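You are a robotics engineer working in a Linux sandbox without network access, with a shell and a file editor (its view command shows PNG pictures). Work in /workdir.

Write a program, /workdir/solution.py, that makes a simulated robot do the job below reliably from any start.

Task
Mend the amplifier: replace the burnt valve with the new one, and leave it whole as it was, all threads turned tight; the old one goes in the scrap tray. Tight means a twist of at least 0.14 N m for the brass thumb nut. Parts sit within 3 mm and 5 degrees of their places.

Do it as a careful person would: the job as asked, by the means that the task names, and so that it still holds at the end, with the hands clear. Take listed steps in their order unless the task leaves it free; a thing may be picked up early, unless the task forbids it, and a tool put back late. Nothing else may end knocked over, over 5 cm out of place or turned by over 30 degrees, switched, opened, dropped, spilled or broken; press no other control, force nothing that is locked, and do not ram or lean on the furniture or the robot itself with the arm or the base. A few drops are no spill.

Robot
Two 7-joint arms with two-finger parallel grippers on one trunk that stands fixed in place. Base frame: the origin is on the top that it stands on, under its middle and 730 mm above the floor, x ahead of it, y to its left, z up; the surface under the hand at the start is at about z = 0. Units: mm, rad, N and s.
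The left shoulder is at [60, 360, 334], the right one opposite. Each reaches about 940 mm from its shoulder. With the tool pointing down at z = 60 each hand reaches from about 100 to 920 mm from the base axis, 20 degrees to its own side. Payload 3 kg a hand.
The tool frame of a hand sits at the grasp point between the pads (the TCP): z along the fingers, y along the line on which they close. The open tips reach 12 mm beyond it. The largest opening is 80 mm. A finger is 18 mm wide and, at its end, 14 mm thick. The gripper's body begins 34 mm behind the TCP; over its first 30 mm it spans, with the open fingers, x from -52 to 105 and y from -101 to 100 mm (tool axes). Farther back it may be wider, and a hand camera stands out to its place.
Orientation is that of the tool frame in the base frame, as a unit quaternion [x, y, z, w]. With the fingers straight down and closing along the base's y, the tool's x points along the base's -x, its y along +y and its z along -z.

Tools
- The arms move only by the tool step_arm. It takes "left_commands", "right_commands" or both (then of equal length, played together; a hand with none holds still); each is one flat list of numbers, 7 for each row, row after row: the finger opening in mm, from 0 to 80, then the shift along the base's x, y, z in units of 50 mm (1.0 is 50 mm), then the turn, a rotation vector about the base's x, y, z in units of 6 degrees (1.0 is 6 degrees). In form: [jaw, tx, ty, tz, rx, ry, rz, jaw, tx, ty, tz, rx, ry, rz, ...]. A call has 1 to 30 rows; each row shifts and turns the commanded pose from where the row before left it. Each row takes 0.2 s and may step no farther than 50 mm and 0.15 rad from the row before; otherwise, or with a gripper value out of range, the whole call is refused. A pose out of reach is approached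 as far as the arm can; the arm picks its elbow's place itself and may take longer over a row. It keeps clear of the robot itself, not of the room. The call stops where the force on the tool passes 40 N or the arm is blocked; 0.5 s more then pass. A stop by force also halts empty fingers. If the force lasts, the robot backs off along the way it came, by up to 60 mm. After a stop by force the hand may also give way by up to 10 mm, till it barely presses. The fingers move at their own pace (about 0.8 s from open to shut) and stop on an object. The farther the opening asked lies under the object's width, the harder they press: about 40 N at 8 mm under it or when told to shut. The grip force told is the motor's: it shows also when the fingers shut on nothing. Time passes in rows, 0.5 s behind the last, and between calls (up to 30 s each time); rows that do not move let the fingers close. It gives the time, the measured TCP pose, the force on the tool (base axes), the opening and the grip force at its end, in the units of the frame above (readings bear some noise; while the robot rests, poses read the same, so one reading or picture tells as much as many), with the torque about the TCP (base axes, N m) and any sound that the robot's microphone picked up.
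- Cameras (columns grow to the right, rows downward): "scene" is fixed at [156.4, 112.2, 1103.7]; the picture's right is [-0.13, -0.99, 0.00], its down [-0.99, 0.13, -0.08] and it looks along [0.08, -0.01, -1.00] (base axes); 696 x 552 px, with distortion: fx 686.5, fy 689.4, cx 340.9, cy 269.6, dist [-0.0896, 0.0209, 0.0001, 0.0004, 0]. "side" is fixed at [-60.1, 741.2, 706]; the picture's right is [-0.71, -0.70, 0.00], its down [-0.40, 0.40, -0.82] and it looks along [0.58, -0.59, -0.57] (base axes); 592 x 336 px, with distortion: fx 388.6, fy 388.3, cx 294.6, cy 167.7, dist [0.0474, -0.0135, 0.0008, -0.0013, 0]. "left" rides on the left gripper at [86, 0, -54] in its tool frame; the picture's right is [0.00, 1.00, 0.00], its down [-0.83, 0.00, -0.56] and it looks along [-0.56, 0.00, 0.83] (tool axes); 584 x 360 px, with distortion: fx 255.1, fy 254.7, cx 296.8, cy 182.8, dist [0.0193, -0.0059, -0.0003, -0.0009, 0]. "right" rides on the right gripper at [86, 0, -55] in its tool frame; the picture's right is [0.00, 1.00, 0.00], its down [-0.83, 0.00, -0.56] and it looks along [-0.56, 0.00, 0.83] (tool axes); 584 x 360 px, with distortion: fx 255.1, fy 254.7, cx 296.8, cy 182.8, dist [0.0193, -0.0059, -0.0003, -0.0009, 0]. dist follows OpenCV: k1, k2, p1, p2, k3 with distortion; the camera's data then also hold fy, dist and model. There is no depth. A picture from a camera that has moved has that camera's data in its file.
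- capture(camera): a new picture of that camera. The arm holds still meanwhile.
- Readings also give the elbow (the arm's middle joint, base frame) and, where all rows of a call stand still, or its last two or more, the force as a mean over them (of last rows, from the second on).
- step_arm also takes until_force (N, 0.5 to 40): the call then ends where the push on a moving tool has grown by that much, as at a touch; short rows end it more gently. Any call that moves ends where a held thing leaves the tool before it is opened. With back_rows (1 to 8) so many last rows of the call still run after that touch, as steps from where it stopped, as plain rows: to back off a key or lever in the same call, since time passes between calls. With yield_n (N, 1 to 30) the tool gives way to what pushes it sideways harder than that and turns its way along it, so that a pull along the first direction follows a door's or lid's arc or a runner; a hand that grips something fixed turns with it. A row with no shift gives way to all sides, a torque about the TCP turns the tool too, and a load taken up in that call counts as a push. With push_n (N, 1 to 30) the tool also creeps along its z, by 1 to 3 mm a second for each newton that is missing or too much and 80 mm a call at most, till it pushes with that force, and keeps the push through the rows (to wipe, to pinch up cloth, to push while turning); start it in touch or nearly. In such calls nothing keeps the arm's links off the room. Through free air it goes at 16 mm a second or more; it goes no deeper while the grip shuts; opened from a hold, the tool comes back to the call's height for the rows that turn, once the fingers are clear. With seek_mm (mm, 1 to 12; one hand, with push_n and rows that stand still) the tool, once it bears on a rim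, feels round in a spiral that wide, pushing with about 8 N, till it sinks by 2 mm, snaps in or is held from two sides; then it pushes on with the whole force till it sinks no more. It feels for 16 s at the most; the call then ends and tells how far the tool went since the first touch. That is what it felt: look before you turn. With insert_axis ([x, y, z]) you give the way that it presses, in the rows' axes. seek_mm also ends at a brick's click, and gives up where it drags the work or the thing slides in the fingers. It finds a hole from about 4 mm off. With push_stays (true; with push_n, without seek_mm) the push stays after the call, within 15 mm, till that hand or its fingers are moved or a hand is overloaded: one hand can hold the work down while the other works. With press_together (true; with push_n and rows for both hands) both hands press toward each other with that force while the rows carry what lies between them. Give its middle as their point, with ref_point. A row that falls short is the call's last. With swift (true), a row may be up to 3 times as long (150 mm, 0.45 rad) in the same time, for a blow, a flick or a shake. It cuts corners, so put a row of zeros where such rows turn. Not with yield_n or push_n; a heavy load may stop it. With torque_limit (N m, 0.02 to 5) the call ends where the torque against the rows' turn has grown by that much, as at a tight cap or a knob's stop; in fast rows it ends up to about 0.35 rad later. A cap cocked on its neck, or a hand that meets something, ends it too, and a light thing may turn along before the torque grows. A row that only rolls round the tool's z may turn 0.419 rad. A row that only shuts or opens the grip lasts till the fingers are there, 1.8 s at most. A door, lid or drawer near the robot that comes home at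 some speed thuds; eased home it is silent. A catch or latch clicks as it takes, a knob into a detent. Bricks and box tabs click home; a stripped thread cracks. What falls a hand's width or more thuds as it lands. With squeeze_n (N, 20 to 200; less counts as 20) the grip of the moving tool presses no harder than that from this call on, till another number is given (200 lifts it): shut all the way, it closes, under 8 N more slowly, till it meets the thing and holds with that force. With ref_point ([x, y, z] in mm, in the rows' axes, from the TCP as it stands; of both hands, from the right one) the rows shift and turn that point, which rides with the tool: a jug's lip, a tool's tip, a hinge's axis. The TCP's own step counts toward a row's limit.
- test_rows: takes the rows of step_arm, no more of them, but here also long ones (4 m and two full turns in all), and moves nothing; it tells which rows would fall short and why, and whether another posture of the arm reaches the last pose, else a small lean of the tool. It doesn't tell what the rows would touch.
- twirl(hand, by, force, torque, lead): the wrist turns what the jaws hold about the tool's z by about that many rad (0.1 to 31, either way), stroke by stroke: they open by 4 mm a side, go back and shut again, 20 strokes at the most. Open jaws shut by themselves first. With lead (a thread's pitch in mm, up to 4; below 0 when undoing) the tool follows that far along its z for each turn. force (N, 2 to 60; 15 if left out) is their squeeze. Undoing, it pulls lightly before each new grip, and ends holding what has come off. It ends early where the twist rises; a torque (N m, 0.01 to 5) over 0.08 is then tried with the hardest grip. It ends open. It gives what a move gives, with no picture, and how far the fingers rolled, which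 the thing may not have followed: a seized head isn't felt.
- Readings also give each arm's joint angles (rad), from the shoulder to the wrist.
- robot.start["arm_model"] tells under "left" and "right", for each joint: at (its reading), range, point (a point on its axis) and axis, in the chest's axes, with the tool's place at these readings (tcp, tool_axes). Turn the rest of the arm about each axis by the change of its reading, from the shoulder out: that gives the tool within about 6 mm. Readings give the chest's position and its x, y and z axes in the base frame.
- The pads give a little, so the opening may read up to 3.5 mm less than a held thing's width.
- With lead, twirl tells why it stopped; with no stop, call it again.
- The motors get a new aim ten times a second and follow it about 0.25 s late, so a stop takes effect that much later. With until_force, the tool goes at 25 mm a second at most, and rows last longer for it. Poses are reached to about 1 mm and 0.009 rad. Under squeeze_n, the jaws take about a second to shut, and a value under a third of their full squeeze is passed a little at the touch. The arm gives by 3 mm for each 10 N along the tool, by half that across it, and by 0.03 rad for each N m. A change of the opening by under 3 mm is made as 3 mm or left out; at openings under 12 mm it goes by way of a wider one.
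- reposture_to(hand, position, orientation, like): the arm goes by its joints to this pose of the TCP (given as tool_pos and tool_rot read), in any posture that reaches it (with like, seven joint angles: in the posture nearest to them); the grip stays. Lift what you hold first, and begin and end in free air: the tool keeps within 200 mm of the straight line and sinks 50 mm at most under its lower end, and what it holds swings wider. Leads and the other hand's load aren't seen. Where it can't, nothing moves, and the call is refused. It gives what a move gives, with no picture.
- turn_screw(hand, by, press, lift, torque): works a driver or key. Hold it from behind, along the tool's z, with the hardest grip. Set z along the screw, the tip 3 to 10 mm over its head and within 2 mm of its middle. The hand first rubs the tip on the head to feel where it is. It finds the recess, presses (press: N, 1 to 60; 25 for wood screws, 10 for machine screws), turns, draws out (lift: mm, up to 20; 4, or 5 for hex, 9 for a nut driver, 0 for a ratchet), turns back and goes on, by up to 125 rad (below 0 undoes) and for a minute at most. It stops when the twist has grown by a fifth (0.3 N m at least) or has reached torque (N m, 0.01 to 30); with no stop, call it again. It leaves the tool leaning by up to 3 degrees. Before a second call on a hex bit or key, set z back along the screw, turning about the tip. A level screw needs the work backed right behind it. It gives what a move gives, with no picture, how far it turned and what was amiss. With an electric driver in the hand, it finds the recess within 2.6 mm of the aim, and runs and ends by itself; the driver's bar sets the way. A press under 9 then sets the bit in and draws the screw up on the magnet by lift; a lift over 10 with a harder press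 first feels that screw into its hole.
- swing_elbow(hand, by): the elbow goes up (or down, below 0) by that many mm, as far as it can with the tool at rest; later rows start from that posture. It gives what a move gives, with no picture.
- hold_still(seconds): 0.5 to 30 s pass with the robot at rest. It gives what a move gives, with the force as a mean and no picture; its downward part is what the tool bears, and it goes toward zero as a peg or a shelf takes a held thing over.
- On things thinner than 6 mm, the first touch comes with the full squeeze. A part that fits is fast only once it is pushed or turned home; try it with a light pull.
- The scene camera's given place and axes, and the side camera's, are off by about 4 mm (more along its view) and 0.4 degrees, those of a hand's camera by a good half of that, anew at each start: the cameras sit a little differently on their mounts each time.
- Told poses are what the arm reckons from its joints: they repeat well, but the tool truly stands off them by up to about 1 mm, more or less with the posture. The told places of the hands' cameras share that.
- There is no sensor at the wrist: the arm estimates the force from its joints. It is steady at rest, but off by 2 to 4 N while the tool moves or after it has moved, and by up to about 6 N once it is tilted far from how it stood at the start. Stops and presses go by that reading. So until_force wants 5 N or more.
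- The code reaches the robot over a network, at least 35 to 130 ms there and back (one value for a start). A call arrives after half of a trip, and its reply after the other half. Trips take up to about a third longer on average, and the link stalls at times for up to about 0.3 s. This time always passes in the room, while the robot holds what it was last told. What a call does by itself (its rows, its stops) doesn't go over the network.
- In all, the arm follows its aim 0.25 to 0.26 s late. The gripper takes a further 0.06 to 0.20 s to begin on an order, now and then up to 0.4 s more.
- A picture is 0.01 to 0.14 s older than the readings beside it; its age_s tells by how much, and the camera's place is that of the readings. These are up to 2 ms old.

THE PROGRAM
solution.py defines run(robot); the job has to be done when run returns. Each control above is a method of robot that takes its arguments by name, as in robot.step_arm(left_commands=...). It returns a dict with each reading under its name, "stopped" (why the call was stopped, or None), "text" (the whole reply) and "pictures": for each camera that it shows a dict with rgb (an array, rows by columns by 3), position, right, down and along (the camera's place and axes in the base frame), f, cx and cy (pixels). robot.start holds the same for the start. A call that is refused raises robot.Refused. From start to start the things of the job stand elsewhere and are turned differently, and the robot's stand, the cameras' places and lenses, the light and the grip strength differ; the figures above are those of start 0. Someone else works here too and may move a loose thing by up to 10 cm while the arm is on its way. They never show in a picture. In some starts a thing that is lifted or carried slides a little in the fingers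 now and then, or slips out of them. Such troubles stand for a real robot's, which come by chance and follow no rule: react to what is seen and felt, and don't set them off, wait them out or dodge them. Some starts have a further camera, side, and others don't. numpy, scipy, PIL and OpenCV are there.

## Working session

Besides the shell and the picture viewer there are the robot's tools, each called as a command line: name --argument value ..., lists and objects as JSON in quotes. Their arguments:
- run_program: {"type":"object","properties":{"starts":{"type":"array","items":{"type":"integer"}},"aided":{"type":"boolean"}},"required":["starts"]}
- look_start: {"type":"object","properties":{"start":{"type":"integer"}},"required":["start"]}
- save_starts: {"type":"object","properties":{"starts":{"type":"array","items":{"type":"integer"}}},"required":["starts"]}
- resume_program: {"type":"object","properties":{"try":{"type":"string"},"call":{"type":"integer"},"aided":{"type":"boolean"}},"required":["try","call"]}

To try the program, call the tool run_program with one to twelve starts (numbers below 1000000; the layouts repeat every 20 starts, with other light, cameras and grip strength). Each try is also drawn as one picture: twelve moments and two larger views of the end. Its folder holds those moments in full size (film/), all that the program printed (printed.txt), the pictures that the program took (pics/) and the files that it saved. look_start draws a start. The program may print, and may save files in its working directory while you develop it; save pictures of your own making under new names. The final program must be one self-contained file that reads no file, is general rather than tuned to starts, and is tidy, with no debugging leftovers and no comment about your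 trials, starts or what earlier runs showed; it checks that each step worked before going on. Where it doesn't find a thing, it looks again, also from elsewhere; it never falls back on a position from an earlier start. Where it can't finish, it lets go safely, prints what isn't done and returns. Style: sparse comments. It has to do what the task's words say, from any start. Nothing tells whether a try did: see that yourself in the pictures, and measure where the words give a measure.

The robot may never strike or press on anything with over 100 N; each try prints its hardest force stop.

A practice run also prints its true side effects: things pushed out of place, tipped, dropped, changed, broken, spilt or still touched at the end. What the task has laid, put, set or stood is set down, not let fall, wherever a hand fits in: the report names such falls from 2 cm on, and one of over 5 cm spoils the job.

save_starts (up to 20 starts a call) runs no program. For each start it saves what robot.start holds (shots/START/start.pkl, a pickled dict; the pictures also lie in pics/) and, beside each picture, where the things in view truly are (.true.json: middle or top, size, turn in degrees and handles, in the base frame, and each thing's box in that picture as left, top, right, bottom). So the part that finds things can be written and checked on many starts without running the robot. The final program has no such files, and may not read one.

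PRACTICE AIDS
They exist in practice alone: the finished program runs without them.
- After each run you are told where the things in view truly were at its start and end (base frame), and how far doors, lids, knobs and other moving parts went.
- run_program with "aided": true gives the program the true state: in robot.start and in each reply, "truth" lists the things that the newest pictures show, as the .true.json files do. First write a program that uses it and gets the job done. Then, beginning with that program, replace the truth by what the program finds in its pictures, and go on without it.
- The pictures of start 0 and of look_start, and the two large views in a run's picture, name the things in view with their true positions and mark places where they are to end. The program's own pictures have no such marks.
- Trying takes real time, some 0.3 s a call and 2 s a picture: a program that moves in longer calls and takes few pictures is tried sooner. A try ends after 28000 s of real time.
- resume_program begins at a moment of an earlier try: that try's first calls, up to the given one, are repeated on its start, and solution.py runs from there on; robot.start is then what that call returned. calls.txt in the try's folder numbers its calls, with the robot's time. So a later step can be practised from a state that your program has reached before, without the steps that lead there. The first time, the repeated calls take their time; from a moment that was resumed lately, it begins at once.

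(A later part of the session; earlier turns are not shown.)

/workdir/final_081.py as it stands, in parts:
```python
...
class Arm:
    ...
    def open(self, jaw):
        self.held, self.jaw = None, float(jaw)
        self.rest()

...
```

View /workdir/runs/081_start2002/film.png

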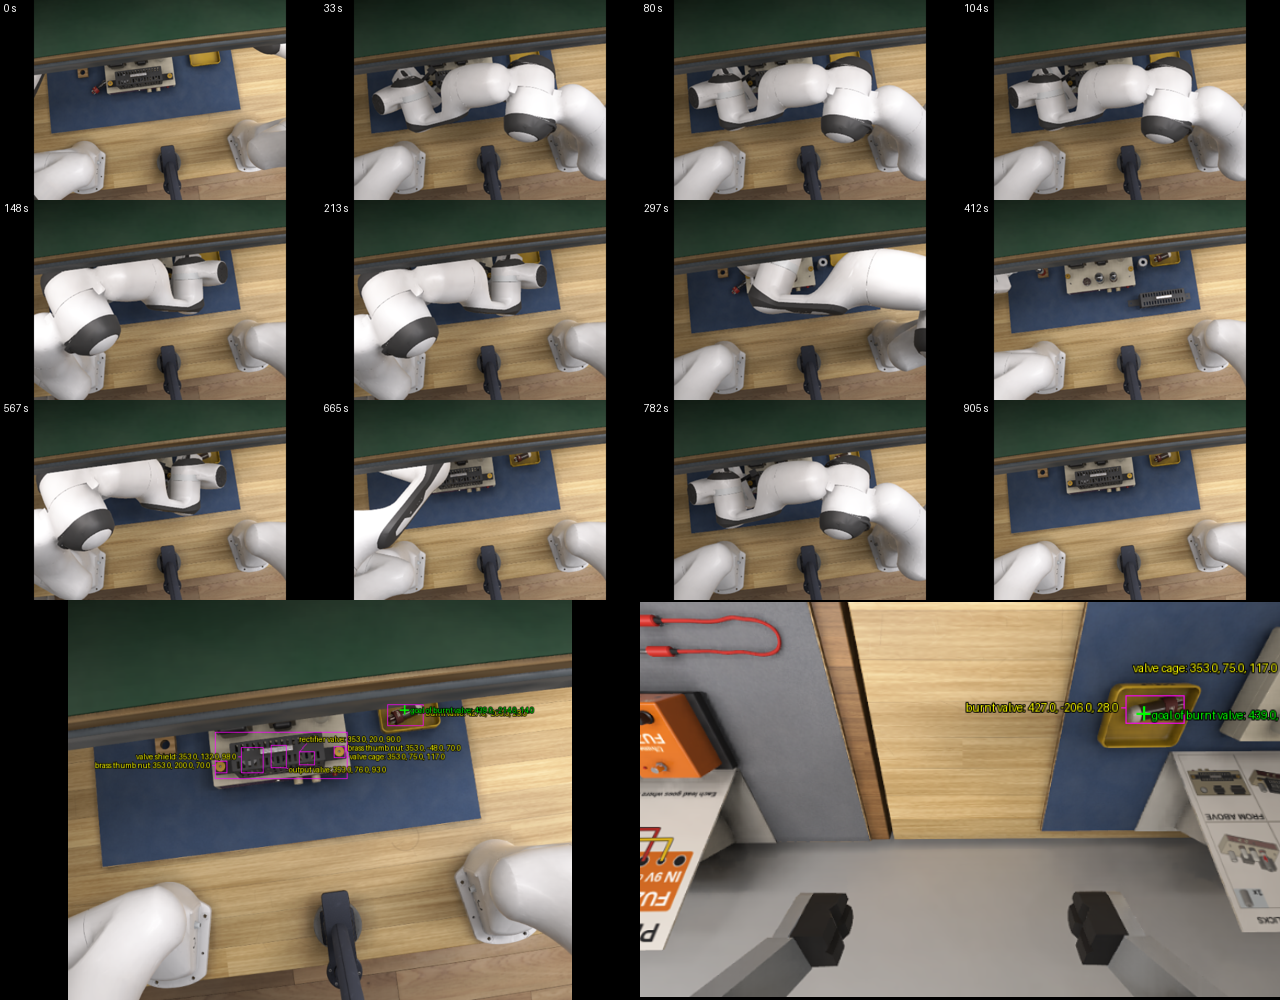

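```bash
cd /workdir && ls runs/082_start2016/pics | grep png | tail -18 | tr '\n' ' '; echo; tail -1 runs/082_start2015/calls.txt; cmp solution.py final_081.py && cmp solution.py runs/082_start2019/solution.py && echo same; cp solution.py /tmp/keep_solution.py
```

```text
291_left.png 293_left.png 296_left.png 305_left.png 324_right.png 328_right.png 330_right.png 347_left.png 349_left.png 351_left.png 385_left.png 387_left.png 389_left.png 396_left.png 482_right.png 484_right.png 486_right.png 492_right.png 
483 748.7 s step_arm
same
```

View /workdir/runs/082_start2015/film.png

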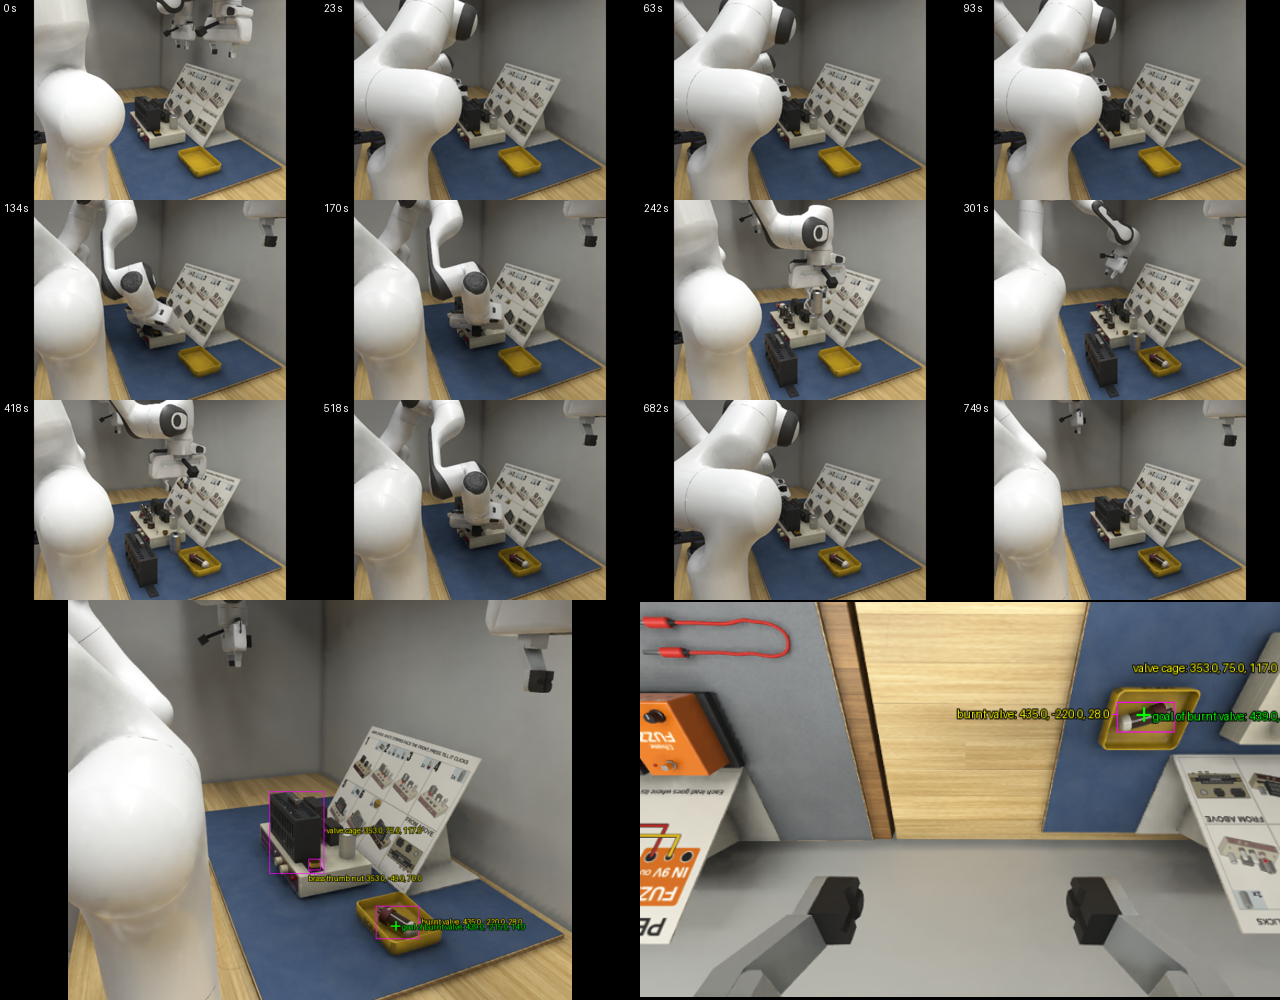

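```bash
cd /workdir && tail -8 runs/082_start2015/calls.txt | tr '\n' ';'; cat > solution.py <<'P'
def run(robot):
    r = robot.capture(camera="right")
    print([(t["name"], t.get("centre"), t.get("tilt")) for t in r["truth"] if "nut" in t["name"]])
P
```

```text
476 737.2 s step_arm;477 738.2 s step_arm;478 739.0 s step_arm;479 739.8 s step_arm;480 741.2 s step_arm;481 743.8 s step_arm;482 746.4 s step_arm;483 748.7 s step_arm;
```

resume_program --try "082_start2015" --call 479 --aided true

```text
start 2015: the program ran to its end; ended at 740 s after 1 calls; force stops 0; side effects: none; picture: runs/083_start2015/film.png
truly, at the start (base frame, mm): valve cage middle [352.0, 75.0, 117.0], turned -90.0 degrees; new valve middle [432.0, 372.0, 25.0], turned -25.0 degrees; valve shield middle [352.0, 131.0, 98.0], turned -90.0 degrees; brass thumb nut middle [352.0, -49.0, 70.0], turned -90.0 degrees; scrap tray top [439.0, -215.0, 14.0], turned -90.0 degrees; leaflet middle [604.0, 75.0, 143.0], turned -90.0 degrees; scrap tray middle [439.0, -215.0, 24.0], turned -90.0 degrees; amplifier chassis middle [385.0, 75.0, 66.0], turned -90.0 degrees
truly, at the end (base frame, mm): valve cage middle [353.0, 75.0, 117.0], turned -90.0 degrees; new valve middle [353.0, 131.0, 88.0], turned -91.0 degrees; output valve middle [353.0, 75.0, 93.0], turned -90.0 degrees; valve shield middle [353.0, 131.0, 98.0], turned -91.0 degrees; brass thumb nut middle [353.0, 199.0, 70.0], turned 5.0 degrees; brass thumb nut middle [353.0, -49.0, 70.0], turned 99.0 degrees; burnt valve middle [435.0, -220.0, 28.0], turned -155.0 degrees; scrap tray top [439.0, -215.0, 14.0], turned -90.0 degrees; amplifier chassis middle [386.0, 75.0, 66.0], turned -90.0 degrees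; blue job board middle [440.0, 75.0, 13.0], turned -90.0 degrees; leaflet middle [604.0, 75.0, 143.0], turned -90.0 degrees; scrap tray middle [439.0, -215.0, 24.0], turned -90.0 degrees
[('brass thumb nut', [353.0, 199.0, 70.0], 0), ('brass thumb nut', [353.0, -49.0, 70.0], 0)]
```

```bash
cd /workdir && cp final_081.py solution.py && cmp solution.py runs/082_start2019/solution.py && echo restored; python - <<'P'
from PIL import Image
import glob
a=Image.open('runs/082_start2016/pics/305_left.png'); b=Image.open('runs/082_start2016/pics/324_right.png'); c=Image.open('runs/082_start2016/pics/347_left.png')
fs=sorted(glob.glob('runs/083_start2015/pics/*right.png')); print(fs)
s=Image.new('RGB',(1168,720)); s.paste(a,(0,0)); s.paste(b,(584,0)); s.paste(c,(0,360))
if fs: s.paste(Image.open(fs[-1]),(584,360))
s.save('/tmp/chk.png')
P
```

```text
restored
['runs/083_start2015/pics/531_right.png']
```

View /tmp/chk.png

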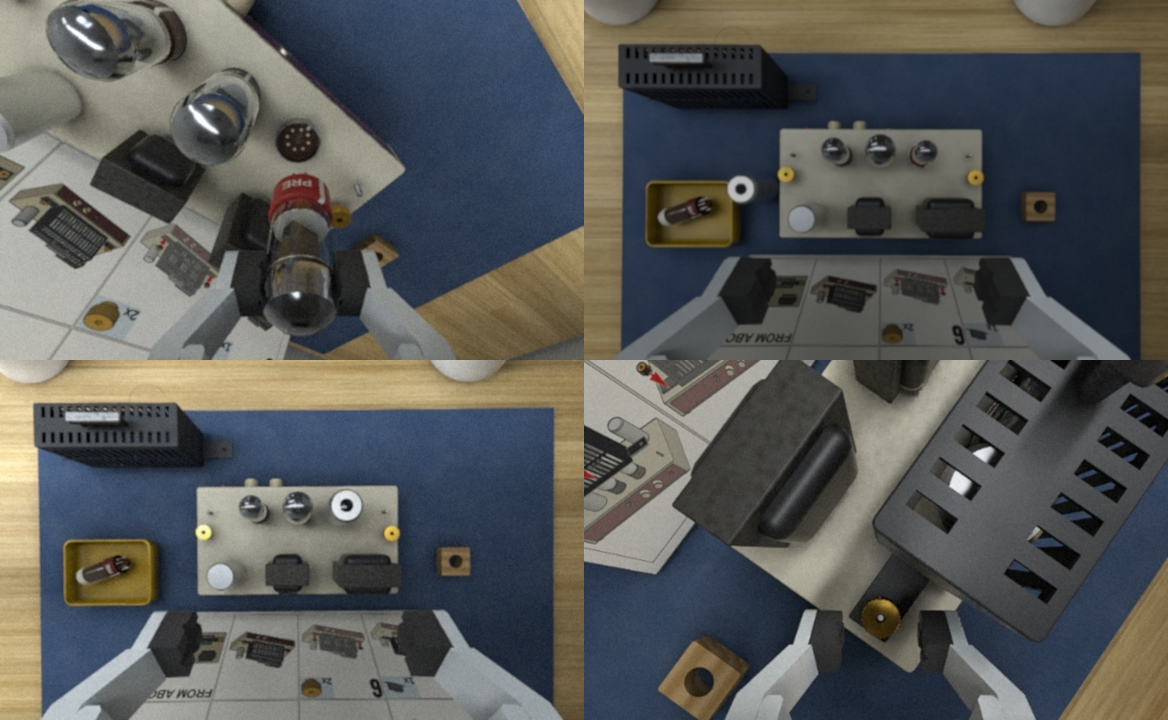

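```bash
cd /workdir && cmp solution.py runs/082_start2019/solution.py && cmp solution.py runs/081_start2000/solution.py && python -m py_compile solution.py && echo "solution.py is the tested file" && cat runs/08[12]_start*/printed.txt | sort | uniq -c; grep -l "slipped" runs/08[12]_start*/printed.txt | wc -l
```

```text
solution.py is the tested file
      1 Setback in trying to plug the new valve in: a part slipped out of the hand.
      1 Setback in trying to plug the new valve in: the new valve has moved.
      1 Setback in trying to plug the new valve in: the new valve has slid in the fingers.
      2 Setback in trying to put on the shield: a part slipped out of the hand.
      1 Setback in trying to screw on the left nut: a part slipped out of the hand.
      1 Setback in trying to take off the left nut: a part slipped out of the hand.
      2 Setback in trying to take off the shield: a part slipped out of the hand.
5
```

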